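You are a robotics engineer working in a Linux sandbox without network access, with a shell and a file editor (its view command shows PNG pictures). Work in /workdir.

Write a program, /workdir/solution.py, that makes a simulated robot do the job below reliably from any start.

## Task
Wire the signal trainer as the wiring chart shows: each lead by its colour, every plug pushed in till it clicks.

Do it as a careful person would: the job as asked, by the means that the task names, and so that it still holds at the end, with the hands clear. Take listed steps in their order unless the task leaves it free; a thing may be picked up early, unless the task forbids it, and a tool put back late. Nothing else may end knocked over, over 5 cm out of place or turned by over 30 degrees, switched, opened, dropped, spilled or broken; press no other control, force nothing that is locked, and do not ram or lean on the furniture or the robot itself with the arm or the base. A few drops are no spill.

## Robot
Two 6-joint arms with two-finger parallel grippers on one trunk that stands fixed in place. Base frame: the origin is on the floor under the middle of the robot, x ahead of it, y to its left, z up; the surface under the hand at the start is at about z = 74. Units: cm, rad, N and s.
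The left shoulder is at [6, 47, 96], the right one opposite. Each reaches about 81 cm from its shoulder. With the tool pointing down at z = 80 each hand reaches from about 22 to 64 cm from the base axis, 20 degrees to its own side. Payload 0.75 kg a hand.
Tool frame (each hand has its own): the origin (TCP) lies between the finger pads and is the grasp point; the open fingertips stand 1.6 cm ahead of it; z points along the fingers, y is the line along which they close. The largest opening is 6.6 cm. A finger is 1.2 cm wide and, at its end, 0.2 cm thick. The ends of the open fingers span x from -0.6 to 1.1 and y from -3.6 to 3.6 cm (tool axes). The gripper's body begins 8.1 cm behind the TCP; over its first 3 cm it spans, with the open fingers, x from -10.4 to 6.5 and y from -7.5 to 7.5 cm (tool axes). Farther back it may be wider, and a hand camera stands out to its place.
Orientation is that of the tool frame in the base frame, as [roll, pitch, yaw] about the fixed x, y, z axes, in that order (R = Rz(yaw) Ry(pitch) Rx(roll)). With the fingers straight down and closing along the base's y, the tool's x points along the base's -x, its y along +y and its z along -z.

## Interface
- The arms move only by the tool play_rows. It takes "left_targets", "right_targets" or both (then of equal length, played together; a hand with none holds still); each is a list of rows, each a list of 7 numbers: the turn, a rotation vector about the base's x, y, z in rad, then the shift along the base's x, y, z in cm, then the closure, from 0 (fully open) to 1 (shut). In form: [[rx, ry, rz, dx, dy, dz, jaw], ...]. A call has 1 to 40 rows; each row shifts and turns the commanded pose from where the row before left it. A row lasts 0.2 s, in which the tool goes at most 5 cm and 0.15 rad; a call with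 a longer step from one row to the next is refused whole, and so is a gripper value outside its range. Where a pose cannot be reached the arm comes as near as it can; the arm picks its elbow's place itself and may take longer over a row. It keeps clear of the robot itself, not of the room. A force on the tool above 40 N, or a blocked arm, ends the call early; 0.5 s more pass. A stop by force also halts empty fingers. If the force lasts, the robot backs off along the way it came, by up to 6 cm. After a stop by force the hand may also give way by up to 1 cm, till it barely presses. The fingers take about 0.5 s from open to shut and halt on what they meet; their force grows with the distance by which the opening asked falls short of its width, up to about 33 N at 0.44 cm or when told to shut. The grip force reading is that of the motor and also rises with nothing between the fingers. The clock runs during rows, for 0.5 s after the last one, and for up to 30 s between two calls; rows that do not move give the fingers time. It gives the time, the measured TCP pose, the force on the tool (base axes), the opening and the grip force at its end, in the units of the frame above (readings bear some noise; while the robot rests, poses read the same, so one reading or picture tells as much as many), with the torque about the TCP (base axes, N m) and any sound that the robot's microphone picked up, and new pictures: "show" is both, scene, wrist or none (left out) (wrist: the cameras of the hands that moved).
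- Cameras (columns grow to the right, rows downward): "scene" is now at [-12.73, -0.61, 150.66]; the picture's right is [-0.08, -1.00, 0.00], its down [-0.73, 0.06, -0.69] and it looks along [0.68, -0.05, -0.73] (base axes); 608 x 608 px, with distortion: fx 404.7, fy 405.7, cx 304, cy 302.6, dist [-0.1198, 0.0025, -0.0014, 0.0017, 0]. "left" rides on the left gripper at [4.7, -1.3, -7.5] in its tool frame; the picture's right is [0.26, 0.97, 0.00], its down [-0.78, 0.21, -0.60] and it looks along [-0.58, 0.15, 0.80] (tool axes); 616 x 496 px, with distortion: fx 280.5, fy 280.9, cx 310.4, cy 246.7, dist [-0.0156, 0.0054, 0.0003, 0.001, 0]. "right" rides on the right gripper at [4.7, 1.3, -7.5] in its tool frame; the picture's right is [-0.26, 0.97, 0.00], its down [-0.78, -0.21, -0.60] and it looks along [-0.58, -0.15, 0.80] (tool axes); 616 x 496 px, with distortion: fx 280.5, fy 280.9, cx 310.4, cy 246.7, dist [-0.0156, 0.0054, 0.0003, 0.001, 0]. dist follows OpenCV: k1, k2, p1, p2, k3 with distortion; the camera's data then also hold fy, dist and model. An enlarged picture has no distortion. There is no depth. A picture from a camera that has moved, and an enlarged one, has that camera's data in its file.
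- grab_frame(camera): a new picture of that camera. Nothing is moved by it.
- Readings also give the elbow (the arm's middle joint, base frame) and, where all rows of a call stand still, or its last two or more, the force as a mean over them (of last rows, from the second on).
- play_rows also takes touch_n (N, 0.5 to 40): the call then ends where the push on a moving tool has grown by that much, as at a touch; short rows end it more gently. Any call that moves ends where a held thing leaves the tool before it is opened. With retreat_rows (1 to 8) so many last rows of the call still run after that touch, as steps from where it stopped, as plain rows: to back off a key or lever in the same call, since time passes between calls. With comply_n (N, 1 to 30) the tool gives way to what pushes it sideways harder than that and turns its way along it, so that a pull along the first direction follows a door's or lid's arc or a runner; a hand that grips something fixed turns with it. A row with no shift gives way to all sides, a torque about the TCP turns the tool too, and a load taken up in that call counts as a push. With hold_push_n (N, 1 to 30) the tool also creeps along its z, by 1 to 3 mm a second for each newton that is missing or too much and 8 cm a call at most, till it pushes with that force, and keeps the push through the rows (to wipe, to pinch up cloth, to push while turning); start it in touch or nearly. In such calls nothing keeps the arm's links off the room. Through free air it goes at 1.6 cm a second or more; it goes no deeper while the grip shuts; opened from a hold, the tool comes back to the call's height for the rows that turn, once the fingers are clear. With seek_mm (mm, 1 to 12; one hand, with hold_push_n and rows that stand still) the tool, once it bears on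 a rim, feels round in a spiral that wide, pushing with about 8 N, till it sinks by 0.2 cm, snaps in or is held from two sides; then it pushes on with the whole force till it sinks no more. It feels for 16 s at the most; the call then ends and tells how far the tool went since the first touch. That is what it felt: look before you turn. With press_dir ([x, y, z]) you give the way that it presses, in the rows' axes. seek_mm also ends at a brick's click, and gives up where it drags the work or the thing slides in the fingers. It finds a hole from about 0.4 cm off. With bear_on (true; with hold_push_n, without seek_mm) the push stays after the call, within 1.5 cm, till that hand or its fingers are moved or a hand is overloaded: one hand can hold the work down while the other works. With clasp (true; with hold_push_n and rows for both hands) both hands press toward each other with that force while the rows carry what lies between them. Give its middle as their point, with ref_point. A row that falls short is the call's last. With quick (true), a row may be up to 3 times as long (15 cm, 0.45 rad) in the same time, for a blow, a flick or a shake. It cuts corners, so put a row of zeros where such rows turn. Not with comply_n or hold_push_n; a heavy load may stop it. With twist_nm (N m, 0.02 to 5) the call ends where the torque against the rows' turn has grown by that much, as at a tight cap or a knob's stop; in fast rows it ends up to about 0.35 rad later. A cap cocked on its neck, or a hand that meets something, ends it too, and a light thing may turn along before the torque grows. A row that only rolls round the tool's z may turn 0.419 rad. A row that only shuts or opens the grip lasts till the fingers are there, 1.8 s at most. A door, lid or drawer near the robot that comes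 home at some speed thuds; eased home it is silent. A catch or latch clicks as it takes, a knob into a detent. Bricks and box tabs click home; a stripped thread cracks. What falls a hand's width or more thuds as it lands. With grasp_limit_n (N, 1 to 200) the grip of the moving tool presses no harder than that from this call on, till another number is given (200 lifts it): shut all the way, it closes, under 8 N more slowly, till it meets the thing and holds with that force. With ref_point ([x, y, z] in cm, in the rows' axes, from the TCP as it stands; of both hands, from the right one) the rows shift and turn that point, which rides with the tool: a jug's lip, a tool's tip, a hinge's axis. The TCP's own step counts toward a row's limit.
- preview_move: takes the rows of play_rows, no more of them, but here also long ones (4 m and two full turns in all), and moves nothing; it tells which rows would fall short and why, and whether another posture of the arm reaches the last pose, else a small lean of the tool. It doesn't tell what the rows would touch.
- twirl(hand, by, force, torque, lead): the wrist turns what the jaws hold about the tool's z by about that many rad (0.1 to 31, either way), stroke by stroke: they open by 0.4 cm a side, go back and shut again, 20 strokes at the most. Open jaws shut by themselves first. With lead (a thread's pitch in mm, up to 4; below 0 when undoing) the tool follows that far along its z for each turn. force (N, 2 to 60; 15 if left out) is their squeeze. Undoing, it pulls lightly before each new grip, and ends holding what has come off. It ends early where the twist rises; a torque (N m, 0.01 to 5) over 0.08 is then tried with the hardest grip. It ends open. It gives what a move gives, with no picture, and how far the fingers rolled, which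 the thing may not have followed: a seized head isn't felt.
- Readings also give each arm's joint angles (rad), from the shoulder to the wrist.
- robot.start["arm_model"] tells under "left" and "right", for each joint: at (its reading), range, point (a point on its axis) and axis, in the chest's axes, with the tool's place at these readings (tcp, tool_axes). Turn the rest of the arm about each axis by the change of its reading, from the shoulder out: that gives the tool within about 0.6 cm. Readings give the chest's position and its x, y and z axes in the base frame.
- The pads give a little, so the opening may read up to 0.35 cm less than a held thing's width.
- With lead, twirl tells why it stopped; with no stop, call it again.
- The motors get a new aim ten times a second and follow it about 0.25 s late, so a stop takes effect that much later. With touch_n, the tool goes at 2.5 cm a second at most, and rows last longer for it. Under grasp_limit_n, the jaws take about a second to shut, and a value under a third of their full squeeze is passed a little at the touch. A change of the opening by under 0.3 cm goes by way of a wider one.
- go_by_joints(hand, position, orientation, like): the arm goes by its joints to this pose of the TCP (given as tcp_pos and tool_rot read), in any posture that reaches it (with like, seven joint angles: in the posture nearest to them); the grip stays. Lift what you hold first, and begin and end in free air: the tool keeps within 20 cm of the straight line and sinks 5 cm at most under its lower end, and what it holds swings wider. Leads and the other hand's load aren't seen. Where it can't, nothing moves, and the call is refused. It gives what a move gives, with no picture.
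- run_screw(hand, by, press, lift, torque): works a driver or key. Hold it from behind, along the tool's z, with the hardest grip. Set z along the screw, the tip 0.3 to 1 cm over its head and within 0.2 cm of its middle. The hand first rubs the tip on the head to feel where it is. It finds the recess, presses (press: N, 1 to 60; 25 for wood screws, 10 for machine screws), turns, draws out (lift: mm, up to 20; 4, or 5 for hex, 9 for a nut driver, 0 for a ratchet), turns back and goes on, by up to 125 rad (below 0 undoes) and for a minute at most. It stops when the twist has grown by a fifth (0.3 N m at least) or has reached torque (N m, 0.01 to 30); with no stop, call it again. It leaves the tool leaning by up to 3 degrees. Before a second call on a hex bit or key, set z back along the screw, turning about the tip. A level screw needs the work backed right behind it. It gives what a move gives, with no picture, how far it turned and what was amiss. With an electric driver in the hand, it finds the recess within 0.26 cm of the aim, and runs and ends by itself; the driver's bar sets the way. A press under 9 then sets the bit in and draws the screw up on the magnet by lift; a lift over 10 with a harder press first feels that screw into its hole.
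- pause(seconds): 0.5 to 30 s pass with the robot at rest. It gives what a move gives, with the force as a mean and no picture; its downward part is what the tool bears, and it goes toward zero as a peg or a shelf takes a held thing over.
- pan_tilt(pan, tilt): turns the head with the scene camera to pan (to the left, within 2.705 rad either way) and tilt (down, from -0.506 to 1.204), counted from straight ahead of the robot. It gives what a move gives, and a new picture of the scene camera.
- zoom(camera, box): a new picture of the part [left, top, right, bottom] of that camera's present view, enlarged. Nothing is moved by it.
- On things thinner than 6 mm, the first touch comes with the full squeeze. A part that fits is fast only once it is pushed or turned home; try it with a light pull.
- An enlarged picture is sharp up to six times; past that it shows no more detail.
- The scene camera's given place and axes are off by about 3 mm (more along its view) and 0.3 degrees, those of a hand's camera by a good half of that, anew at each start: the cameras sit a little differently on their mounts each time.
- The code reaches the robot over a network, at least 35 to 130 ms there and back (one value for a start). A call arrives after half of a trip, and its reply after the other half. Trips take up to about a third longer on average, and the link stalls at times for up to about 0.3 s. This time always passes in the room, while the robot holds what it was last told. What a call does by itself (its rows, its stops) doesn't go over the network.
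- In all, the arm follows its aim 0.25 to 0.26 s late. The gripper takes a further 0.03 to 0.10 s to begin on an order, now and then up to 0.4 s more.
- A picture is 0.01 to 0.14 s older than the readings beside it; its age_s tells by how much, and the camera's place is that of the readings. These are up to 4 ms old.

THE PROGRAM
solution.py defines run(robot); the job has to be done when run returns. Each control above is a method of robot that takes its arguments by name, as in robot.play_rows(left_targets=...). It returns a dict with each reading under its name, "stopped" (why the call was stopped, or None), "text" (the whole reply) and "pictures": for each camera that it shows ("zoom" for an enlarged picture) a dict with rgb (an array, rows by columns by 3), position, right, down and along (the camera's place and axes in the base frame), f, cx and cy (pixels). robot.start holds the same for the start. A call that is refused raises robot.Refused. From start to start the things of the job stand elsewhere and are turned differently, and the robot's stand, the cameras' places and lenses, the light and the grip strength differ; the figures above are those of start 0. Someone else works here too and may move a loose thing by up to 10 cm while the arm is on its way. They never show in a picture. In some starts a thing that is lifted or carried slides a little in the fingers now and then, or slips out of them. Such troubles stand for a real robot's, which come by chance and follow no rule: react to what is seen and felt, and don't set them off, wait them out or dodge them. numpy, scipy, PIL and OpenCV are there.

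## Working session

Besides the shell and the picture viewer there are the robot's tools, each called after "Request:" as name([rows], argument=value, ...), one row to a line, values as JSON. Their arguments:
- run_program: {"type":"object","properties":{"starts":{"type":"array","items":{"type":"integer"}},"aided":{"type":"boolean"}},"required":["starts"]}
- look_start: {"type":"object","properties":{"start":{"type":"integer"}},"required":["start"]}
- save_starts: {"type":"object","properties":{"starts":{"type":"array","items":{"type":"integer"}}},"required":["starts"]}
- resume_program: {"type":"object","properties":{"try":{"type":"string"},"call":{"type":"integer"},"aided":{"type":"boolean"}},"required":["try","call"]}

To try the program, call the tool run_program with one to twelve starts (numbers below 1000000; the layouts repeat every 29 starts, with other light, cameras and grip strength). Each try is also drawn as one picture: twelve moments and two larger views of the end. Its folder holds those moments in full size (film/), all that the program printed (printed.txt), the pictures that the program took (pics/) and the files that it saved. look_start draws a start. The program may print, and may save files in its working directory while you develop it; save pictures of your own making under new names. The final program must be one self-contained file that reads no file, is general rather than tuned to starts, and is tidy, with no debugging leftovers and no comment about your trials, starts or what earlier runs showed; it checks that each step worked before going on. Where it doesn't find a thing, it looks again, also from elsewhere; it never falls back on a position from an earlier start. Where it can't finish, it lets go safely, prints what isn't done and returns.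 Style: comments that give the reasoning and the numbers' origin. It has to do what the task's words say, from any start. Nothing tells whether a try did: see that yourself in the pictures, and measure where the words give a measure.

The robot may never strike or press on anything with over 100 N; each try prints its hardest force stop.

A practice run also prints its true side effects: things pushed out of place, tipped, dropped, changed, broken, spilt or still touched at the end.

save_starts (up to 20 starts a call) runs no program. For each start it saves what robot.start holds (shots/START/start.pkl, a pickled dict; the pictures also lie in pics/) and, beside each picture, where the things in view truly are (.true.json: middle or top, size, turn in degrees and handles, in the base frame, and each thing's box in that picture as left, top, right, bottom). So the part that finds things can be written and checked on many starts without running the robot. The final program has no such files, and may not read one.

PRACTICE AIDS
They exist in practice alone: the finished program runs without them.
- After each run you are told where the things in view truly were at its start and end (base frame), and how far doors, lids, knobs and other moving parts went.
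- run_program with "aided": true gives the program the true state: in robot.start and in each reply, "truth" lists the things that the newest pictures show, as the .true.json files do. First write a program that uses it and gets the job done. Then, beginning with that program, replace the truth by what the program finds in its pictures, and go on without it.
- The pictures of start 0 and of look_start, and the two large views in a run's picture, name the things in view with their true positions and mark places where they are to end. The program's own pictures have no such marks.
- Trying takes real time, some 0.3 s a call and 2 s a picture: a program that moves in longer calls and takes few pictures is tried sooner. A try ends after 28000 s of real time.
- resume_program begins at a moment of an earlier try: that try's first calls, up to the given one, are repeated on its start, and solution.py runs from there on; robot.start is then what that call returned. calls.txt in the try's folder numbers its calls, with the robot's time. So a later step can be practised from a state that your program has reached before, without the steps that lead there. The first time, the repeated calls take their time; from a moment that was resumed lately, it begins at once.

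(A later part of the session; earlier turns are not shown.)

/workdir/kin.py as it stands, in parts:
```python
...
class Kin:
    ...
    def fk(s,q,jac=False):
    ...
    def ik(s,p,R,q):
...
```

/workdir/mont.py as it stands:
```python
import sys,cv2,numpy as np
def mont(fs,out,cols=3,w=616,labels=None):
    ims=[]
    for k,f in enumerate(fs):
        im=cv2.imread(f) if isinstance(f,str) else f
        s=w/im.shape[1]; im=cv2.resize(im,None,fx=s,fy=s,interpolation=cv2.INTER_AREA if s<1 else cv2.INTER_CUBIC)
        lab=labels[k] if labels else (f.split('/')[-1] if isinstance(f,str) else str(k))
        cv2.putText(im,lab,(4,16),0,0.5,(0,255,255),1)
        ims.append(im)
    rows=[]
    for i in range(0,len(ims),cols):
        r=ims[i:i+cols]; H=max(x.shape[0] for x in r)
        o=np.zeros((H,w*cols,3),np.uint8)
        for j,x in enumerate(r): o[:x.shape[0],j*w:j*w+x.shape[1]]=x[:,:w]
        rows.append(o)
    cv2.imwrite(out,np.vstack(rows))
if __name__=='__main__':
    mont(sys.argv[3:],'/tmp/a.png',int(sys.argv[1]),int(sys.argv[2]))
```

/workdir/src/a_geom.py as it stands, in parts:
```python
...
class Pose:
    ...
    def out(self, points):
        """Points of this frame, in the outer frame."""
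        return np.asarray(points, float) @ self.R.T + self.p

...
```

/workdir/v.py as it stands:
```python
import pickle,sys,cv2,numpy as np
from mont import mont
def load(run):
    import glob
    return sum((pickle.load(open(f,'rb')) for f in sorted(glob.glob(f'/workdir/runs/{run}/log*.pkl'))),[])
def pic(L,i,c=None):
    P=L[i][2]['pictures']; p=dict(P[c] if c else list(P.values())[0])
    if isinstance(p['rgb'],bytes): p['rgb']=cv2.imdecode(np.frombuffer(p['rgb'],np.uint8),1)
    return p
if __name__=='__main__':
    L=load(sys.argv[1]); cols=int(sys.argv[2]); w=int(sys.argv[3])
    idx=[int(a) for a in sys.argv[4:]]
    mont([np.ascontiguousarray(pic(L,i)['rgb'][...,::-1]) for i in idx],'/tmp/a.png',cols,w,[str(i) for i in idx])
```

```bash
cd /workdir && cat t17.py; sed -n 1,60p runs/012_start2/trace.txt | cut -c1-170
```

```text
from t9 import *
import re
for s0 in (0,1,2,3,4,16):
    run=f'012_start{s0}'
    L=load(run); rb=R(); rb.start=L[0][2]; link=Link(rb); arms={s:Arm(link,s) for s in ('left','right')}
    tr=open(f'runs/{run}/trace.txt').read()
    push={int(m) for m in re.findall(r'\[(\d+)\]   push \[',tr)}
    data={'left':[],'right':[]}
    for i,(n,k,r) in enumerate(L[1:],1):
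        st0=dict(link.state); before={s:arms[s].pose for s in arms}
        link.state.update(r)
        if i in push and 'heard' not in r:
            s='left' if 'left_targets' in k else 'right'; a=arms[s]
            rows=np.array(k[s+'_targets']); P0=a.posture(before[s]); P1=a.posture(a.pose)
            dl=(a.posture(before[s].shifted(rows[:,3:6].sum(0))).angles-P1.angles)
            def tau(P,pose,st):
                F=-np.array(st[s+'_ft_force']); M=-np.array(st[s+'_wrist_torque'])
                t=np.cross(P.axes,pose.p-P.pivots)@F/100+P.axes@M
                w=np.cross(a.hand*pose.R[:,2],F)/100+M
                return np.r_[t,w@P.axes[1]]
            dt=tau(P1,a.pose,link.state)-tau(P0,before[s],st0)
            drot=-turn_between(before[s].R,a.pose.R)@P1.axes[1]-dl[1]-dl[2]
            data[s].append(np.r_[dl,drot,dt])
    for s in data:
        D=np.array(data[s])
        if len(D)>3: print(run,s,len(D),'K (ratio of sums)',np.sum(D[:,4:]*np.sign(D[:,4:].sum(0)),0)/np.sum(D[:,:4]*np.sign(D[:,4:].sum(0)),0),'regress',(D[:,4:]**2).sum(0)/(D[:,:4]*D[:,4:]).sum(0),'mean tau',D[:,4:].mean(0))
[23] {'red': (np.int64(0), np.int64(4)), 'blue': (np.int64(1), np.int64(5)), 'yellow': (np.int64(2), np.int64(3)), 'green': (np.int64(6), np.int64(10)), 'black': (np.int6
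[25] PLUGS red:0.92(39 -27 -80),0.86(34 16 90),0.34(35 6 -80) blue:0.92(45 28 90),0.92(48 -15 -90),0.38(47 -9 100) yellow:0.95(31 -27 -80),0.91(22 16 100),0.47(52 -49 20)
[25] PLAN Direct green [ 47.25 -30.12  74.65] -80.0 right [1.   0.49 0.   0.  ] cost 0.4 -6.43 10 0.17
[25]   travel right [ 47.13 -29.43  84.49] [-4.48]
[27]   seen 0.82 [-1.33  0.36  0.    0.    0.    0.  ]
[27]   hover fit [ 47.55 -28.7   73.19] [  1.   -0.4 -77.6] 1.0
[29]   refit [ 0.36 -0.18  0.69 -1.62  2.14  0.01] [ -0.6   1.7 -77.6] 0.91
[32]   refit [ 0.08  0.08 -0.08  3.21 -0.53 -0.06] [  2.6   1.2 -77.7] 0.83
[32]   grasp miss [-0.15  0.05 -0.41]
[34]   gripped 1.24
[35]   travel right [ 46.69 -26.33  84.52] [-2.41]
[37]   socket [ 0.11  1.61 -0.12 -0.   -0.92  2.33]
[39]   refit [ 0.19 -0.11  0.1   2.67  1.4  -0.23] [-7.7  0.8  2.7] 0.59
[40]   disc [-0.3  -0.37  0.02] 1.0 tip [-1.86  0.43 -0.25] [-7.6  0.6  0.4]
[42]   disc [-0.04 -0.03 -0.03] 1.0 tip [-1.12  0.01 -0.03] [-9.6  0.  -0.3]
[44]   disc [-0.   -0.02  0.02] 1.0 tip [-0.5  -0.19 -0.02] [-10.   -0.2  -0. ]
[46]   disc [-0.01 -0.03 -0.02] 0.88 tip [-0.19 -0.04  0.09] [-10.   -0.3  -0.1]
[47]   enter [ 0.14 -0.01 -0.07] [-10.5, -7.4, 5.1]
[48]   enter [ 0.2  -0.03 -0.11] [-14.9, -8.8, 6.4]
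[49]   push [ 1.18 -0.14 -0.15] 0.42 [-21.7, -10.6, 11.2] 
[50]   push [ 1.47 -0.15 -0.14] 0.35 [-23.2, -11.9, 12.2]  snap
[51]   eased [ 1.48 -0.14 -0.14] [-11.3, -2.9, 10.3]  snap
[53]   travel right [ 30. -42. 100.] [-3.42]
[56]   seated 10 green 998777777778980000
[56] PLUGS red:0.92(39 -27 -80),0.85(34 16 90),0.39(37 -10 80) blue:0.92(45 28 90),0.91(48 -15 -90),0.38(47 -8 100) yellow:0.96(31 -27 -80),0.90(22 16 100),0.46(53 -49 20
[56] PLAN Direct blue [ 48.12 -15.25  74.65] -90.0 right [ 1.    0.49 -0.35  0.  ] cost 2.56 -4.32 5 -0.35
[56]   travel right [ 44.6  -14.54  84.33] [-3.44]
[58]   seen 0.83 [-1.5  -0.25  0.    0.    0.    0.17]
[58]   hover fit [ 48.24 -13.75  73.63] [  0.   -0.  -83.3] 1.0
[60]   refit [0.37 0.06 0.23 0.74 1.75 0.43] [  0.8   1.7 -82.9] 0.97
[63]   refit [0.16 0.01 0.04 0.59 0.05 0.81] [  1.4   1.8 -82. ] 0.66
[63]   grasp miss [ 0.13  0.1  -0.33]
[65]   gripped 1.4
[65] SETBACK the fingers closed to 1.4 cm on the blue plug
[67]   travel right [ 30. -42. 100.] [-2.88]
[70]   seated 10 green 998777777778990000
[70] PLUGS red:0.92(39 -27 -80),0.85(34 16 90),0.39(37 -10 80) blue:0.92(45 28 90),0.90(48 -15 -90),0.38(47 -8 100) yellow:0.95(31 -27 -80),0.90(22 16 100),0.46(52 -49 20
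[70] PLAN Direct blue [ 48.12 -15.25  74.65] -90.0 right [ 1.    0.49 -0.35 -0.6 ] cost 2.91 -2.98 5 -0.35
[70]   travel right [ 44.6  -13.94  84.33] [-3.12]
[72]   seen 0.85 [-1.62 -0.25  0.    0.    0.    0.17]
[72]   hover fit [ 48.38 -13.7   73.61] [ -0.1  -0.2 -82.9] 0.98
[74]   refit [0.4  0.01 0.22 0.63 1.75 0.6 ] [  0.5   1.6 -82.2] 0.96
[77]   refit [0.14 0.   0.06 0.48 0.13 1.07] [  1.    1.7 -81.2] 0.73
[77]   grasp miss [ 0.21 -0.03 -0.34]
[79]   gripped 1.35
[80]   travel right [45.77 -0.61 84.79] [-1.3]
[82]   socket [ 0.36  1.56  0.71  0.   -2.09  1.58]
[84]   refit [ 0.11 -0.11 -0.2  -2.14 -1.91 -1.01] [18.2 -3.7  0.8] 0.6
[85]   disc [-0.21 -0.29 -0.09] 0.98 tip [-2.02  0.32  0.03] [18.2 -2.4 -1.1]
[87]   disc [ 0.15 -0.08  0.15] 1.0 tip [-1.11 -0.14 -0.15] [19.7  0.4  0. ]
[89]   disc [-0.   -0.04 -0.01] 1.0 tip [-0.69  0.02 -0.09] [19.8  0.2 -0.2]
[91]   disc [-0.03 -0.04 -0.  ] 0.88 tip [-0.16 -0.02  0.01] [20.3  0.3 -0.1]
[92]   enter [ 0.03  0.19 -0.12] [-11.6, -13.3, 4.4]
[93]   enter [ 0.04  0.32 -0.14] [-14.7, -14.6, 4.6]
[95]   refit [-0.01  0.03  0.01 -0.58 -0.02  0.22] [19.2 -2.3  1.7] 0.61
[96]   disc [-0.01  0.11  0.02] 1.0 tip [-1.73 -0.5   0.14] [19.3 -0.6  0.1]
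[98]   disc [ 0.03 -0.08 -0.  ] 1.0 tip [-0.85  0.1   0.23] [20.3 -0.3  0.2]
[100]   disc [ 0.02 -0.   -0.01] 1.0 tip [-0.69  0.03 -0.03] [20.4  0.2 -0.2]
[102]   disc [-0.02 -0.01 -0.01] 0.89 tip [-0.21 -0.04 -0.03] [20.   0.1  0. ]
[103]   enter [-0.02  0.18 -0.12] [-11.9, -13.3, 3.9]
```

```bash
cd /workdir && cat kin.py | head -60; python3 - <<'E'
from v import *
L=load('012_start2')
r=L[0][2]
print(r['arm_model']['right'])
print({k:v for k,v in L[41][2].items() if k not in('pictures','truth','text')})
E
```

```text
import numpy as np,pickle
from scipy.spatial.transform import Rotation as Rot
np.set_printoptions(precision=3,suppress=True,linewidth=200)
J=[0,1,3,4,5,6]
class Kin:
    def __init__(s,start,h):
        m=start['arm_model'][h]
        s.q0=np.array(m['at'])[J]; s.pt=np.array(m['point'])[J]+start['chest position']; s.ax=np.array(m['axis'])[J]
        s.ax/=np.linalg.norm(s.ax,axis=1)[:,None]
        s.p0=np.array(m['tcp'])+start['chest position']; s.R0=np.array(m['tool_axes']).T
        s.rng=np.array(m['range'])[J]
    def fk(s,q,jac=False):
        R=np.eye(3); t=np.zeros(3); A=[];P=[]
        for i in range(6):
            A.append(R@s.ax[i]); P.append(R@s.pt[i]+t)
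            Ri=Rot.from_rotvec(s.ax[i]*(q[i]-s.q0[i])).as_matrix()
            t=t+R@(s.pt[i]-Ri@s.pt[i]); R=R@Ri
        p=R@s.p0+t; Rt=R@s.R0
        if not jac: return p,Rt
        A=np.array(A);P=np.array(P)
        return p,Rt,np.vstack([np.cross(A,p-P).T,A.T])
    def ik(s,p,R,q):
        q=np.array(q,float)
        for i in range(50):
            p1,R1,Jm=s.fk(q,True)
            e=np.r_[p-p1,20*Rot.from_matrix(R@R1.T).as_rotvec()]
            Jm[3:]*=20
            d=np.linalg.solve(Jm.T@Jm+0.01*np.eye(6),Jm.T@e)
            q+=d*min(1,0.3/max(abs(d).max(),1e-9))
            if abs(d).max()<1e-6: break
        return q
if __name__=='__main__':
    st=pickle.load(open('shots/0/start.pkl','rb'))
    K=Kin(st,'left')
    log=pickle.load(open('runs/004_start0/log.pkl','rb'))
    pc=np.array(st['left_tcp_pos']); Rc=Rot.from_euler('xyz',st['left_tool_rot']).as_matrix()
    for n,k,r in log:
        if 'left_targets' not in k: continue
        for row in k['left_targets']:
            pc=pc+row[3:6]; Rc=Rot.from_rotvec(row[:3]).as_matrix()@Rc
        q=np.array(r['left_joint angles'])[J]
        p,R=K.fk(q); pm=np.array(r['left_tcp_pos']); Rm=Rot.from_euler('xyz',r['left_tool_rot']).as_matrix()
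        qc=K.ik(pc,Rc,q); qm=K.ik(pm,Rm,q)
        print(pc,pm-pc,'fk err',p-pm,'q',q,'qc-qm',(qc-qm)*1000)
    for s in (1,2,3):
        st=pickle.load(open(f'shots/{s}/start.pkl','rb'))
        for h in ('left','right'):
            K=Kin(st,h); p,R,Jm=K.fk(np.zeros(6),True); print(s,h,p,st['chest position'],st['chest axes'], np.linalg.norm(np.diff(K.pt,axis=0),axis=1)); print(Jm[3:].T.round(2).tolist())
{'at': [0.92886, 0.38991, 0.0, 1.28177, 0.00227, 1.48772, 0.92206], 'range': [[-3.05433, 3.05433], [-1.81514, 1.22173], [0.0, 0.0], [0.03491, 3.10669], [-3.05433, 3.05433], [-1.8326, 2.19911], [-3.05433, 3.05433]], 'point': [[6.0, -47.0, -4.81], [6.0, -47.0, 0.0], [6.0, -47.0, 0.0], [16.13, -33.45, 25.48], [28.04, -17.52, 23.47], [34.0, -9.55, 22.46], [33.87, -9.69, 11.99]], 'axis': [[0.0, 0.0, 1.0], [-0.8009, 0.5988, 0.0], [0.0, 0.0, 0.0], [-0.8009, 0.5988, 0.0], [0.5958, 0.7968, -0.1007], [-0.8008, 0.599, 0.0023], [-0.0125, -0.013, -0.9998]], 'slides': [False, False, False, False, False, False, False], 'tcp': [33.76, -9.81, 2.49], 'tool_axes': [[-0.9999, -0.0057, 0.0118], [-0.0059, 0.9999, -0.0129], [-0.0117, -0.013, -0.9998]]}
{'stopped': None, 'time_s': 47.0, 'left_tcp_pos': [29.65, 42.31, 100.47], 'left_tool_rot': [-3.134, 0.009, -2.465], 'left_ft_force': [1.5, -0.6, -0.3], 'left_wrist_torque': [0.04, -0.01, 0.01], 'left_opening': 6.6, 'left_gripper_force': 0.1, 'left_joint angles': [0.197, -0.379, 0.0, 2.138, -0.002, 1.372, 0.873], 'left_elbow': [0.78, 48.42, 126.16], 'right_tcp_pos': [48.13, -25.18, 78.22], 'right_tool_rot': [2.897, -0.49, 0.159], 'right_ft_force': [-7.0, -5.9, 4.2], 'right_wrist_torque': [0.24, 0.02, 0.02], 'right_opening': 1.18, 'right_gripper_force': 26.0, 'right_joint angles': [0.661, 0.574, 0.0, 1.852, -0.894, 0.588, -1.85], 'right_elbow':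 [22.78, -33.82, 118.2], "right joints allow a turn about the tool's z of": [4.887, -1.222], 'chest position': [0.01, 0.02, 96.0], 'chest axes': [[1.0, 0.0, 0.0], [0.0, 1.0, 0.0], [0.0, 0.0, 1.0]], 'head pan, tilt': [0.202, 0.799]}
```

```bash
cd /workdir && cat > t19.py <<'E'
from v import *
from kin import *
import re,sys
np.set_printoptions(precision=1,suppress=True,linewidth=220,sign=' ',floatmode='fixed')
def series(run):
    L=load(run); st=L[0][2]; out=[]
    K={h:Kin(st,h) for h in('left','right')}
    pose=lambda r,h:(np.array(r[h+'_tcp_pos']),Rot.from_euler('xyz',r[h+'_tool_rot']).as_matrix())
    cmd={h:pose(st,h) for h in K}
    last={}
    for i,(n,k,r) in enumerate(L):
        if n!='play_rows': continue
        for h in K:
            if h+'_targets' not in k: continue
            pc,Rc=cmd[h]
            for row in k[h+'_targets']:
                pc=pc+row[3:6]; Rc=Rot.from_rotvec(row[:3]).as_matrix()@Rc
            if r['stopped']: pc,Rc=pose(r,h)
            cmd[h]=(pc,Rc)
            q=np.array(r[h+'_joint angles'])[J]
            qc=K[h].ik(pc,Rc,q); qm=K[h].ik(*pose(r,h),q)
            if h in last: out.append(dict(i=i,h=h,rows=len(k[h+'_targets']),qc=qc,qm=qm,dc=qc-last[h][0],dm=qm-last[h][1],lead=qc-qm,lead0=last[h][0]-last[h][1],J=K[h].fk(qm,True)[2],stopped=r['stopped'],F=np.array(r[h+'_ft_force']),M=np.array(r[h+'_wrist_torque']),p=pose(r,h)[0]))
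            last[h]=(qc,qm)
    return out
if __name__=='__main__':
    for d in series(sys.argv[1]):
        if int(sys.argv[2])<=d['i']<=int(sys.argv[3]):
            tau=d['J'].T@np.r_[-d['F'],-100*d['M']]
            print(d['i'],d['h'][0],d['rows'],'dc',d['dc']*1e3,'dm',d['dm']*1e3,'lead',d['lead']*1e3,'tau',tau.round(0).astype(int))
E
python3 t19.py 012_start2 26 135
```

```text
26 r 21 dc [  400.2   990.4  -614.8  -484.1  -121.8 -1857.0] dm [  377.3   980.4  -594.0  -451.6  -112.4 -1886.8] lead [  9.8  10.0  -1.4 -31.5 -22.2  19.7] tau [ 126  -78 -335  -42 -196   -3]
28 r 5 dc [  32.0  148.1  -28.2  -60.0 -127.6   78.6] dm [  32.4  149.8  -31.3  -56.1 -118.2   65.7] lead [  9.4   8.3   1.7 -35.4 -31.6  32.6] tau [  73  -33 -307  -54 -232   -6]
30 r 1 dc [-29.8  14.7  19.8  37.7 -44.6 -33.5] dm [-25.6  12.1  10.9  30.2 -47.6 -27.6] lead [  5.2  10.9  10.6 -27.8 -28.6  26.7] tau [ 37 147  97  49 -12   1]
31 r 3 dc [  8.3  28.1 -19.5   2.3 -13.9   4.8] dm [ -0.5  22.4 -10.5   3.3   4.7   2.1] lead [ 14.0  16.6   1.6 -28.8 -47.1  29.4] tau [ 126  288 -386    0 -405   -1]
33 r 1 dc [ 12.5 -38.1  59.5 -55.8 -69.2  79.7] dm [  9.6 -28.4  58.2 -49.2 -74.6  53.9] lead [ 17.0   6.8   2.9 -35.4 -41.7  55.2] tau [-45 387 148  39 -96  17]
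34 r 1 dc [ 0.0 -0.0  0.0 -0.0 -0.0  0.0] dm [ 2.6 -1.4  0.8  0.4 -4.6  8.4] lead [ 14.3   8.3   2.1 -35.8 -37.0  46.9] tau [  53  239  -12   32 -143    7]
35 r 3 dc [ -0.1 -70.6  14.3  18.5  47.9 -35.0] dm [  2.9 -43.7   2.9  14.7  32.4 -22.0] lead [ 11.3 -18.7  13.5 -32.0 -21.5  33.9] tau [ -60 -103  288   41  263    3]
36 r 15 dc [    7.5  -340.6   331.2  -116.4  -394.7 -1225.0] dm [   21.9  -339.5   320.4  -117.0  -363.9 -1213.5] lead [ -3.1 -19.8  24.2 -31.3 -52.3  22.5] tau [-75 -54 350  28 205 -10]
38 r 7 dc [  18.7  203.6  -13.9 -290.4 -138.7  282.2] dm [  25.4  174.4    4.3 -253.4 -146.7  239.3] lead [ -9.9   9.5   6.0 -68.4 -44.3  65.3] tau [  41   12 -264  -33 -114    5]
41 r 5 dc [  1.4  14.0 -27.5 -15.8  45.2  -4.6] dm [ -1.7  15.1 -28.7 -13.6  40.4  -2.3] lead [ -6.8   8.3   7.2 -70.6 -39.5  63.0] tau [  94   46 -244  -45 -128  -10]
43 r 3 dc [-11.3   8.5 -17.9   8.4   5.5 -22.9] dm [-11.1   8.8 -16.5  -0.4   1.7 -17.9] lead [ -7.1   8.0   5.8 -61.8 -35.7  58.0] tau [  41   77 -197  -39 -105   -6]
45 r 3 dc [ -0.2   6.2 -15.7  17.0   6.1 -20.1] dm [ -0.2   5.2 -13.5   5.2   6.4  -7.7] lead [ -7.0   9.0   3.6 -50.0 -36.0  45.6] tau [ 101  -53 -323  -38 -141    7]
47 r 4 dc [ -5.9  11.7 -19.7   9.6   1.7 -16.6] dm [ -2.4  13.6 -23.4  19.8  13.9 -21.0] lead [-10.5   7.1   7.2 -60.1 -48.2  50.0] tau [  76   32 -354  -45 -181    6]
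48 r 3 dc [ -3.9   4.2 -12.1   9.7   2.7 -14.8] dm [-0.5  3.8 -7.8  9.8  6.9 -4.9] lead [-13.9   7.4   2.8 -60.3 -52.3  40.1] tau [  49   21 -486  -80 -236   -2]
49 r 5 dc [-17.9  26.1 -54.5  33.7   8.0 -55.5] dm [-14.2  21.2 -47.0  38.9  18.8 -46.7] lead [-17.7  12.4  -4.7 -65.4 -63.1  31.3] tau [  12  132 -614 -114 -350  -13]
50 r 1 dc [-2.7  4.2 -8.8  5.4  1.4 -8.7] dm [ -3.8   5.3 -10.8   4.4   1.7 -10.9] lead [-16.6  11.3  -2.7 -64.5 -63.4  33.4] tau [  26  156 -652 -107 -374   -4]
51 r 2 dc [ 4.4 -6.7 14.0 -8.6 -2.3 14.0] dm [ 0.1  0.3 -0.7  0.3  0.3 -0.4] lead [-12.3   4.2  12.0 -73.4 -65.9  47.8] tau [ -83  306 -150  -59 -157  -25]
52 r 1 dc [ 0.0  0.0 -0.0  0.0  0.0 -0.0] dm [ -3.7   1.3  -1.4 -11.6 -18.5  -6.1] lead [ -8.5   2.9  13.4 -61.8 -47.4  54.0] tau [ 52  47 -40 -11 -61 -11]
53 r 5 dc [  51.4 -146.2   68.1   69.4   65.0  -45.4] dm [  45.6 -118.7   52.4   50.2   68.0  -34.0] lead [ -2.8 -24.6  29.1 -42.6 -50.4  42.6] tau [ -98 -153  256   37  215    7]
54 r 12 dc [-440.8 -870.3  321.6  795.6  708.3   -1.8] dm [-441.5 -870.1  324.5  757.5  700.9   32.5] lead [ -2.1 -24.7  26.3  -4.5 -43.0   8.2] tau [-26 -62  -2  -5  70   6]
57 r 10 dc [ 695.6 1204.0 -948.4 -568.7   63.1 1579.6] dm [ 687.1 1171.0 -918.1 -542.5   30.0 1559.3] lead [  6.4   8.2  -4.1 -30.7  -9.8  28.6] tau [ 156 -109 -370  -60 -257    2]
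59 r 5 dc [ -22.3  129.8  -61.0  -47.2 -149.2  -42.7] dm [ -17.7  124.2  -57.4  -47.9 -147.9  -35.7] lead [  1.8  13.8  -7.7 -30.0 -11.1  21.5] tau [  32   60 -132  -33 -163   -7]
61 r 3 dc [-16.5  21.8  30.2  -6.5 -72.5   7.7] dm [-16.8  21.9  19.3  -4.7 -68.9  -1.1] lead [  2.1  13.7   3.2 -31.8 -14.7  30.3] tau [-46 250 181  39  23  -4]
62 r 3 dc [ -4.3  32.2 -40.9  -2.9  -9.6   6.1] dm [ -1.4  21.9 -22.3  -4.4   1.1  -3.1] lead [ -0.8  24.1 -15.4 -30.3 -25.4  39.5] tau [ 100  287 -336  -27 -451   13]
64 r 1 dc [ -2.3 -32.7  37.8 -15.7 -35.7  19.7] dm [ -0.2 -12.3  23.1 -13.1 -35.8  11.5] lead [ -2.9   3.7  -0.6 -32.9 -25.2  47.7] tau [-226  520  307   51  -33   18]
65 r 1 dc [-0.0  0.0 -0.0  0.0  0.0 -0.0] dm [-0.2 -2.9  3.7 -2.9 -9.5 17.6] lead [ -2.8   6.6  -4.3 -30.0 -15.7  30.1] tau [-181  274  146   -2  -11    1]
66 r 1 dc [-0.0  0.0 -0.0  0.0  0.0 -0.0] dm [-3.0  0.1 -0.9 -0.9 -8.4 -0.5] lead [  0.2   6.5  -3.5 -29.2  -7.3  30.6] tau [-179  147  244   23  133    3]
67 r 4 dc [ 51.2 -67.7 -17.2  27.8  81.7 -14.1] dm [ 42.6 -40.1 -15.0  28.7  85.1 -13.4] lead [  8.8 -21.1  -5.7 -30.1 -10.6  29.9] tau [  46 -288 -105  -26   62    1]
68 r 14 dc [ -680.9 -1274.5   970.9   611.8   154.2    44.6] dm [ -679.6 -1290.6   943.2   599.9   166.4    60.9] lead [  7.6  -5.0  22.1 -18.2 -22.9  13.6] tau [-31   8 264 -15 182  -2]
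71 r 10 dc [ 681.2 1201.2 -930.3 -558.6   25.1  -24.8] dm [ 685.6 1184.3 -894.8 -549.0    7.0  -20.2] lead [  3.1  11.9 -13.5 -27.8  -4.8   9.1] tau [ 152  -72 -350  -59 -262   -6]
73 r 5 dc [ -24.9  143.1  -99.8  -48.5 -120.0  -75.4] dm [ -22.8  147.1 -108.5  -47.8 -105.3  -84.7] lead [  1.0   7.9  -4.7 -28.5 -19.4  18.3] tau [ 150  -82 -360  -61 -309   -7]
75 r 3 dc [-14.1   8.6  50.1  -8.3 -88.5  24.3] dm [-13.6   8.5  37.5  -2.7 -92.4  14.0] lead [  0.5   7.9   7.9 -34.1 -15.5  28.5] tau [  6 166 141  33  28  -1]
76 r 3 dc [ -5.0  32.4 -39.8  -6.0  -1.9   6.6] dm [ -1.8  24.9 -28.2  -9.3  10.3  -0.9] lead [ -2.6  15.4  -3.7 -30.8 -27.7  36.1] tau [ 113  221 -341  -40 -421    7]
78 r 1 dc [ -3.0 -38.7  49.2 -12.6 -41.4  13.8] dm [ -0.3 -19.7  37.7  -8.8 -40.0   4.7] lead [ -5.3  -3.5   7.8 -34.6 -29.1  45.1] tau [-250  322  344   25  141   11]
79 r 1 dc [-0.0  0.0 -0.0  0.0  0.0 -0.0] dm [ -0.1  -3.4   6.5  -7.9 -13.6  10.8] lead [ -5.2  -0.1   1.3 -26.7 -15.5  34.4] tau [-190  330  392   51  174   -1]
80 r 3 dc [ 18.3 -85.6  69.1   7.1  19.6  -1.9] dm [  5.6 -65.5  65.6   7.4  11.4   6.4] lead [  7.5 -20.2   4.8 -27.1  -7.3  26.0] tau [-167  -14  385   47  358    2]
81 r 16 dc [   12.6  -206.6   128.4   356.8  -615.0 -1514.5] dm [   17.8  -190.9    96.9   355.7  -557.1 -1511.7] lead [  2.3 -36.0  36.4 -26.0 -65.2  23.3] tau [-28 -97 316  25 223   9]
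83 r 6 dc [  11.1  154.9  -27.7 -217.9 -154.0  168.7] dm [  14.7  116.6   -1.2 -179.8 -171.1  126.0] lead [ -1.3   2.4   9.8 -64.1 -48.2  66.0] tau [  55  -24 -323  -11 -174    6]
86 r 6 dc [ -45.4   -0.7  -12.9  200.4  -16.2 -204.9] dm [ -42.8    1.7  -18.1  171.3   -5.4 -178.5] lead [ -3.9  -0.1  15.1 -35.0 -59.0  39.6] tau [ -55 -121 -384  -19 -190    6]
88 r 3 dc [ -3.9   7.8 -16.9   1.2   0.0  -5.3] dm [ -2.2  10.0 -19.5  -5.8   5.4   5.1] lead [ -5.6  -2.3  17.7 -28.0 -64.3  29.2] tau [  82   12 -261  -10 -181   -8]
90 r 3 dc [ -7.6   5.1 -12.2  18.9   0.1 -26.8] dm [-10.9   4.0 -11.1  28.2  -2.0 -31.5] lead [ -2.3  -1.2  16.5 -37.3 -62.3  33.9] tau [  58  -22 -325    6 -204   10]
92 r 3 dc [ -6.2  10.2 -21.1  16.7   9.0 -21.5] dm [ -1.2  11.0 -18.2  10.9   5.7 -10.8] lead [ -7.3  -2.0  13.5 -31.5 -58.9  23.1] tau [  22   11 -369  -21 -219   -8]
93 r 3 dc [ -8.2   2.1  -9.2  16.8   5.0 -22.7] dm [  1.2   5.0 -11.7   4.7  11.3  -8.5] lead [-16.7  -4.9  16.1 -19.5 -65.3   8.9] tau [ -69  -28 -456  -24 -266    0]
94 r 8 dc [  35.1  -78.3  116.5 -113.6  -45.9  132.2] dm [ 21.9 -58.5 116.5 -96.3 -53.0 106.7] lead [ -3.6 -24.7  16.0 -36.8 -58.1  34.5] tau [  40 -266 -103  -11  -19   -7]
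97 r 4 dc [-12.2  49.8 -52.8  56.3  10.4 -48.6] dm [-11.4  23.8 -48.5  50.3   6.8 -49.7] lead [ -4.5   1.3  11.7 -30.9 -54.6  35.6] tau [   3  -61 -351   -7 -184    6]
99 r 3 dc [ -3.7   8.2 -12.9  12.9  11.0 -13.1] dm [ -4.3   8.8 -12.1  16.6   7.1  -9.4] lead [ -3.9   0.7  10.9 -34.5 -50.6  31.8] tau [ -18    7 -294  -17 -159   -2]
101 r 3 dc [ -5.2   8.2 -18.3   6.2  10.6 -18.1] dm [ -6.5   8.5 -18.1   7.9  11.0 -21.0] lead [ -2.6   0.4  10.7 -36.3 -51.1  34.8] tau [  73  -55 -377    4 -207   10]
103 r 4 dc [ -6.7  11.2 -24.4  19.1  11.1 -24.4] dm [ -0.2  12.7 -25.7  11.2  18.3 -15.8] lead [ -9.1  -1.1  12.0 -28.3 -58.4  26.1] tau [   1  -24 -393  -11 -226    4]
104 r 4 dc [ -8.9   3.5 -12.4  18.7   6.6 -25.1] dm [ -0.2   8.0 -17.4  19.3  13.1 -22.9] lead [-17.7  -5.6  17.0 -29.0 -64.9  23.9] tau [ -97  -82 -456  -25 -253    3]
105 r 8 dc [  27.1  -82.3  126.6 -119.1  -60.1  147.7] dm [ 13.3 -62.1 125.1 -93.7 -61.8 116.1] lead [ -3.9 -25.8  18.5 -54.4 -63.2  55.6] tau [ -47 -341 -248  -11  -70    7]
108 r 5 dc [  9.5  49.2 -55.8  40.4  19.6 -42.5] dm [  4.1  23.0 -50.4  25.1  14.5 -26.3] lead [  1.5   0.4  13.0 -39.1 -58.0  39.4] tau [  41  -41 -334   -2 -183    7]
110 r 4 dc [-15.3  10.1 -17.7  29.0  14.9 -36.9] dm [ -8.9  11.3 -20.0  24.7  15.7 -33.4] lead [ -4.9  -0.8  15.4 -34.8 -58.9  35.9] tau [   2   47 -286    0 -165    9]
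112 r 3 dc [ -5.9   7.8 -15.2  10.1   6.0 -13.7] dm [ -8.3   7.3 -15.1  14.8   5.7 -21.1] lead [ -2.6  -0.2  15.3 -39.5 -58.6  43.3] tau [   6  -46 -342   -9 -185    4]
114 r 3 dc [ -6.6  11.1 -22.8  18.1   9.6 -23.2] dm [ -0.5  15.3 -28.9  18.1  17.0 -16.4] lead [ -8.6  -4.4  21.4 -39.5 -66.0  36.6] tau [ -41    1 -373  -18 -216    1]
115 r 4 dc [ -9.6   0.3  -6.7  18.5   4.0 -25.3] dm [ -2.4   0.9  -4.3  19.4   5.3 -25.4] lead [-15.9  -5.0  18.9 -40.4 -67.4  36.6] tau [-136 -108 -452  -33 -239    3]
116 r 7 dc [  36.5  -76.9  117.2 -132.9  -49.5  159.2] dm [  26.3  -57.2  119.8 -121.1  -57.0  145.1] lead [ -5.6 -24.7  16.3 -52.2 -60.0  50.7] tau [  20 -278 -155  -14  -39   -6]
117 r 9 dc [  94.4    9.2  189.8 -477.6  -96.7  558.1] dm [  86.5  -29.5  192.3 -370.7 -116.3  448.6] lead [   2.2   14.1   13.8 -159.0  -40.3  160.2] tau [ 10 325 113   1  -9  -9]
118 r 1 dc [-0.0  0.0 -0.0  0.0  0.0 -0.0] dm [ -0.3   7.5  -1.4 -14.6  -0.8  16.5] lead [   2.5    6.6   15.2 -144.4  -39.5  143.7] tau [ 52 194  52  -1 -22  -9]
119 r 4 dc [  19.2 -170.5  135.5    0.0   15.2   13.7] dm [  19.0 -139.9  119.2   25.4   21.4  -15.3] lead [   2.7  -24.0   31.5 -169.7  -45.7  172.7] tau [ -22 -202  200   11  135   -1]
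120 r 14 dc [ -746.4 -1006.2   428.2   819.3  1104.4  -108.5] dm [ -746.2 -1012.6   441.4   669.6  1097.8    50.7] lead [  2.5 -17.7  18.2 -20.1 -39.1  13.4] tau [ -12 -154 -149  -32   46   -5]
123 l 21 dc [  432.8   980.6  -603.8  -474.3  -112.5 -1789.1] dm [  424.7   974.1  -588.7  -449.1  -108.1 -1800.3] lead [ 10.5  11.6  -8.3 -25.7 -16.1  16.8] tau [ 130  -98 -338  -43 -188   -6]
125 l 5 dc [  -8.7  133.1   12.9  -40.4 -135.3   63.4] dm [  -2.9  135.7    2.3  -36.9 -129.5   52.3] lead [  4.7   8.9   2.3 -29.3 -21.9  27.9] tau [-21 136  37  -5 -46  -7]
127 l 3 dc [-26.0  35.5 -36.3  43.1 -31.3 -43.8] dm [-24.7  36.5 -28.3  36.4 -34.1 -38.9] lead [  3.4   7.9  -5.7 -22.6 -19.1  23.0] tau [  73  -73 -339  -31 -201    2]
128 l 1 dc [-1.3 -0.9 16.3  6.7  3.6 -5.6] dm [-0.5  1.6  3.8  1.5  1.8 -5.3] lead [  2.7   5.4   6.8 -17.4 -17.2  22.7] tau [-44 223 182  43  55   0]
129 l 3 dc [  0.4  24.8  -3.0   0.3 -16.7  11.5] dm [-0.1  0.5  0.3 -1.6 -2.4  2.7] lead [  3.2  29.7   3.5 -15.5 -31.5  31.6] tau [ -34  807  263   81 -184    4]
131 l 1 dc [ -8.3  15.4   0.8  14.1 -26.9  -9.5] dm [-0.4  0.4 -0.8  0.8 -0.4 -0.9] lead [ -4.7  44.7   5.1  -2.2 -58.1  23.1] tau [ -34 1251  160  113 -470    6]
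132 l 1 dc [  5.7 -44.8  -6.7   4.3  61.5 -23.7] dm [ 1.0 -0.1 -1.6  2.1  3.4 -0.7] lead [ 0.0  0.0  0.0  0.0  0.0  0.0] tau [-29  24 -17 -26 -20  -4]
133 l 1 dc [-0.0  0.0 -0.0  0.0  0.0 -0.0] dm [ 0.3 -0.7  1.9 -2.2 -3.2 -0.1] lead [-0.3  0.7 -1.9  2.2  3.2  0.1] tau [-79 229 275  27  79  -2]
134 l 4 dc [ 41.9 -88.1 -60.1  30.9 110.1 -21.7] dm [ 37.1 -67.2 -53.9  32.9 102.7 -26.7] lead [  4.5 -20.3  -8.1   0.2  10.6   5.1] tau [ -25 -258 -103  -34   62    3]
135 l 10 dc [ -429.0 -1051.3   655.4   419.4   169.3    14.6] dm [ -411.5 -1055.8   626.0   411.0   179.0    33.5] lead [-13.0 -15.8  21.4   8.6   0.9 -13.9] tau [-56  52 312 -35 189  -1]
```

```bash
cd /workdir && python3 - <<'E'
from v import *
L=load('012_start2')
for i in (46,56,91):
    print(i,L[i][0],L[i][1])
    for t in L[i][2].get('truth',[]):
        if any(w in t['name'] for w in ('green','blue','control','socket','lamp','valve','trainer')): print('  ',{k:v for k,v in t.items() if k not in ('box',)} if 'lead' not in t['name'] else (t['name'],t['corners'][:1],t['corners'][-1:]))
E
python3 v.py 012_start2 4 450 84 85 87 89 91 95 102 113
```

```text
46 zoom {'camera': 'right', 'box': [234, 66, 339, 150]}
   ('green lead', [[39.8, 5.3, 74.6]], [[39.8, 5.3, 74.6]])
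   {'name': 'green plug', 'centre': [40.4, 7.9, 74.6], 'size': [1.3, 1.3, 5.8], 'yaw': -15.0, 'tilt': 90, 'foot_top_z': [74.0, 75.3]}
   {'name': 'green plug', 'centre': [50.9, -26.1, 77.6], 'size': [1.3, 1.3, 5.8], 'yaw': 97.0, 'tilt': 92, 'foot_top_z': [76.8, 78.5]}
   ('blue lead', [[45.8, 25.9, 74.6]], [[45.8, 25.9, 74.6]])
   {'name': 'blue plug', 'centre': [45.6, 28.6, 74.6], 'size': [1.3, 1.3, 5.8], 'yaw': -58.0, 'tilt': 90, 'foot_top_z': [74.0, 75.3]}
   {'name': 'blue plug', 'centre': [49.1, -15.3, 74.6], 'size': [1.3, 1.3, 5.8], 'yaw': -62.0, 'tilt': 90, 'foot_top_z': [74.0, 75.3]}
56 zoom {'camera': 'scene', 'box': [116, 286, 372, 454]}
   ('green lead', [[39.8, 5.3, 74.6]], [[39.8, 5.3, 74.6]])
   {'name': 'green plug', 'centre': [40.4, 7.9, 74.6], 'size': [1.3, 1.3, 5.8], 'yaw': -12.0, 'tilt': 90, 'foot_top_z': [74.0, 75.3]}
   {'name': 'green plug', 'centre': [52.5, -26.1, 77.5], 'size': [1.3, 1.3, 5.8], 'yaw': 95.0, 'tilt': 92, 'foot_top_z': [76.7, 78.4]}
   ('blue lead', [[45.8, 25.9, 74.6]], [[45.8, 25.9, 74.6]])
   {'name': 'blue plug', 'centre': [45.6, 28.6, 74.6], 'size': [1.3, 1.3, 5.8], 'yaw': -58.0, 'tilt': 90, 'foot_top_z': [74.0, 75.3]}
   {'name': 'blue plug', 'centre': [49.1, -15.3, 74.6], 'size': [1.3, 1.3, 5.8], 'yaw': -62.0, 'tilt': 90, 'foot_top_z': [74.0, 75.3]}
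91 zoom {'camera': 'right', 'box': [233, 46, 338, 130]}
   ('green lead', [[39.8, 5.3, 74.6]], [[39.8, 5.3, 74.6]])
   {'name': 'green plug', 'centre': [40.4, 7.9, 74.6], 'size': [1.3, 1.3, 5.8], 'yaw': 137.0, 'tilt': 90, 'foot_top_z': [74.0, 75.3]}
   {'name': 'green plug', 'centre': [52.5, -26.1, 77.5], 'size': [1.3, 1.3, 5.8], 'yaw': 95.0, 'tilt': 92, 'foot_top_z': [76.7, 78.4]}
   ('blue lead', [[45.6, 26.3, 74.8]], [[45.6, 26.3, 74.8]])
   {'name': 'blue plug', 'centre': [45.4, 29.0, 74.9], 'size': [1.3, 1.3, 5.8], 'yaw': 5.0, 'tilt': 90, 'foot_top_z': [74.0, 75.7]}
   {'name': 'blue plug', 'centre': [51.0, 0.3, 77.6], 'size': [1.3, 1.3, 5.8], 'yaw': -84.0, 'tilt': 88, 'foot_top_z': [76.7, 78.4]}
```

View /tmp/a.png

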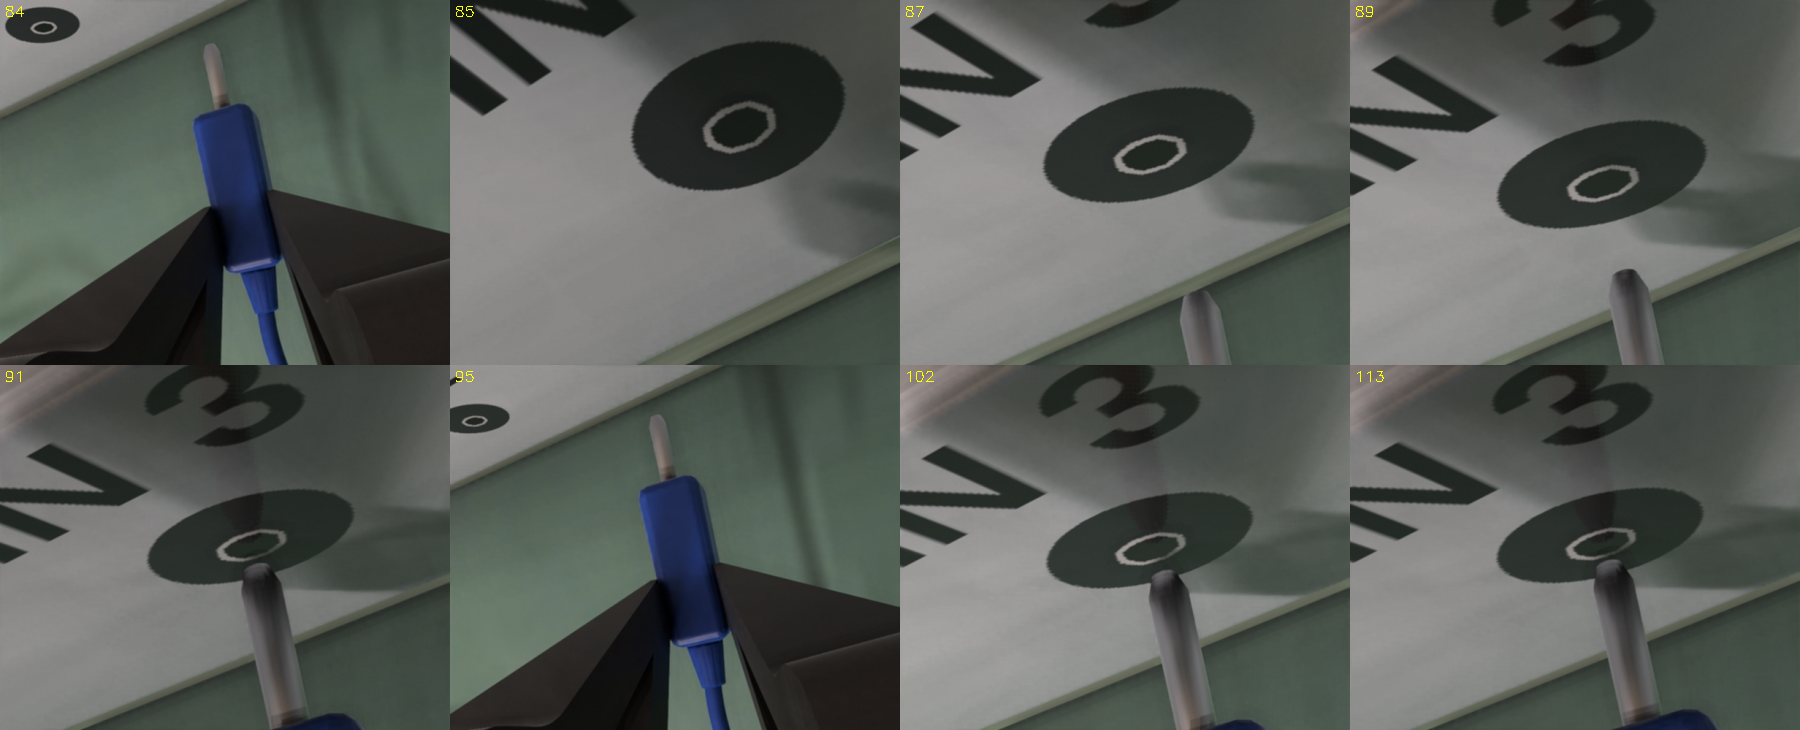

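```bash
cd /workdir && cat > t20.py <<'E'
from t19 import *
np.set_printoptions(precision=2,suppress=True,linewidth=220)
for s in (0,1,2,3,4,16):
    S=series(f'012_start{s}')
    for h in ('left','right'):
        D=[d for d in S if d['h']==h]
        X=[];Y=[]
        for a,b in zip(D,D[1:]):
            if b['stopped'] or a['stopped'] or abs(b['dm']).max()>0.03 or b['i']-a['i']>2: continue
            t=[d['J'].T@np.r_[-d['F'],-100*d['M']] for d in (a,b)]
            X.append(b['lead']-a['lead']); Y.append(t[1]-t[0])
        X=np.array(X);Y=np.array(Y)
        K=(X*Y).sum(0)/(X*X).sum(0); r=[np.corrcoef(X[:,j],Y[:,j])[0,1] for j in range(6)]
        print(s,h,len(X),'K',K.round(-2),'r',np.array(r),'resid',(Y-K*X).std(0).round(0))
E
python3 t20.py
```

```text
0 left 49 K [  6000.00  14000.00  28000.00   2400.00  10600.00    800.00] r [ 0.47  0.65  0.81  0.28  0.52  0.61] resid [  85.00  161.00  156.00   38.00  136.00    8.00]
0 right 129 K [ 2300.00   500.00 24700.00  -600.00 -3300.00     0.00] r [ 0.07  0.01  0.74 -0.12 -0.12 -0.01] resid [  69.00  189.00  163.00   26.00  131.00    7.00]
1 left 126 K [  3000.00  10900.00  22000.00   1600.00   4100.00    300.00] r [ 0.07  0.26  0.68  0.27  0.20  0.24] resid [  68.00  146.00  148.00   24.00  107.00    7.00]
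1 right 139 K [  5800.00  13500.00  16000.00   1300.00   5000.00    300.00] r [ 0.32  0.50  0.56  0.21  0.18  0.30] resid [  67.00  130.00  147.00   25.00  118.00    6.00]
2 left 61 K [  9400.00  27200.00  18800.00   2900.00   9700.00    800.00] r [ 0.27  0.88  0.61  0.52  0.65  0.63] resid [  61.00  144.00  149.00   24.00  100.00    9.00]
2 right 145 K [  5800.00   7400.00  20600.00    100.00   6700.00    400.00] r [ 0.25  0.39  0.75  0.05  0.29  0.29] resid [  70.00  109.00  123.00   24.00  123.00    8.00]
3 left 97 K [  6400.00  21900.00  21600.00   1400.00   5200.00    100.00] r [ 0.32  0.51  0.63  0.22  0.32  0.07] resid [  62.00  179.00  171.00   29.00  125.00    9.00]
3 right 111 K [  4400.00   8800.00  20700.00   1000.00   6100.00    200.00] r [ 0.21  0.35  0.65  0.19  0.28  0.13] resid [  70.00  136.00  153.00   21.00  111.00    7.00]
4 left 114 K [  6600.00  11100.00  18800.00    600.00   9100.00    400.00] r [ 0.42  0.41  0.61  0.12  0.44  0.32] resid [  47.00  162.00  145.00   19.00  103.00    8.00]
4 right 27 K [  1400.00  23100.00  22600.00   1200.00   3800.00    100.00] r [ 0.02  0.56  0.73  0.29  0.15  0.14] resid [  66.00  179.00  143.00   25.00  109.00   10.00]
16 left 43 K [   -0.00 26200.00 23300.00   200.00  2300.00   400.00] r [-0.05  0.63  0.75  0.06  0.15  0.41] resid [  62.00  152.00  117.00   23.00   99.00    8.00]
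16 right 139 K [  4400.00  15800.00  19100.00    900.00   6000.00    400.00] r [ 0.23  0.49  0.64  0.15  0.33  0.33] resid [  59.00   98.00  127.00   27.00   91.00    7.00]
```

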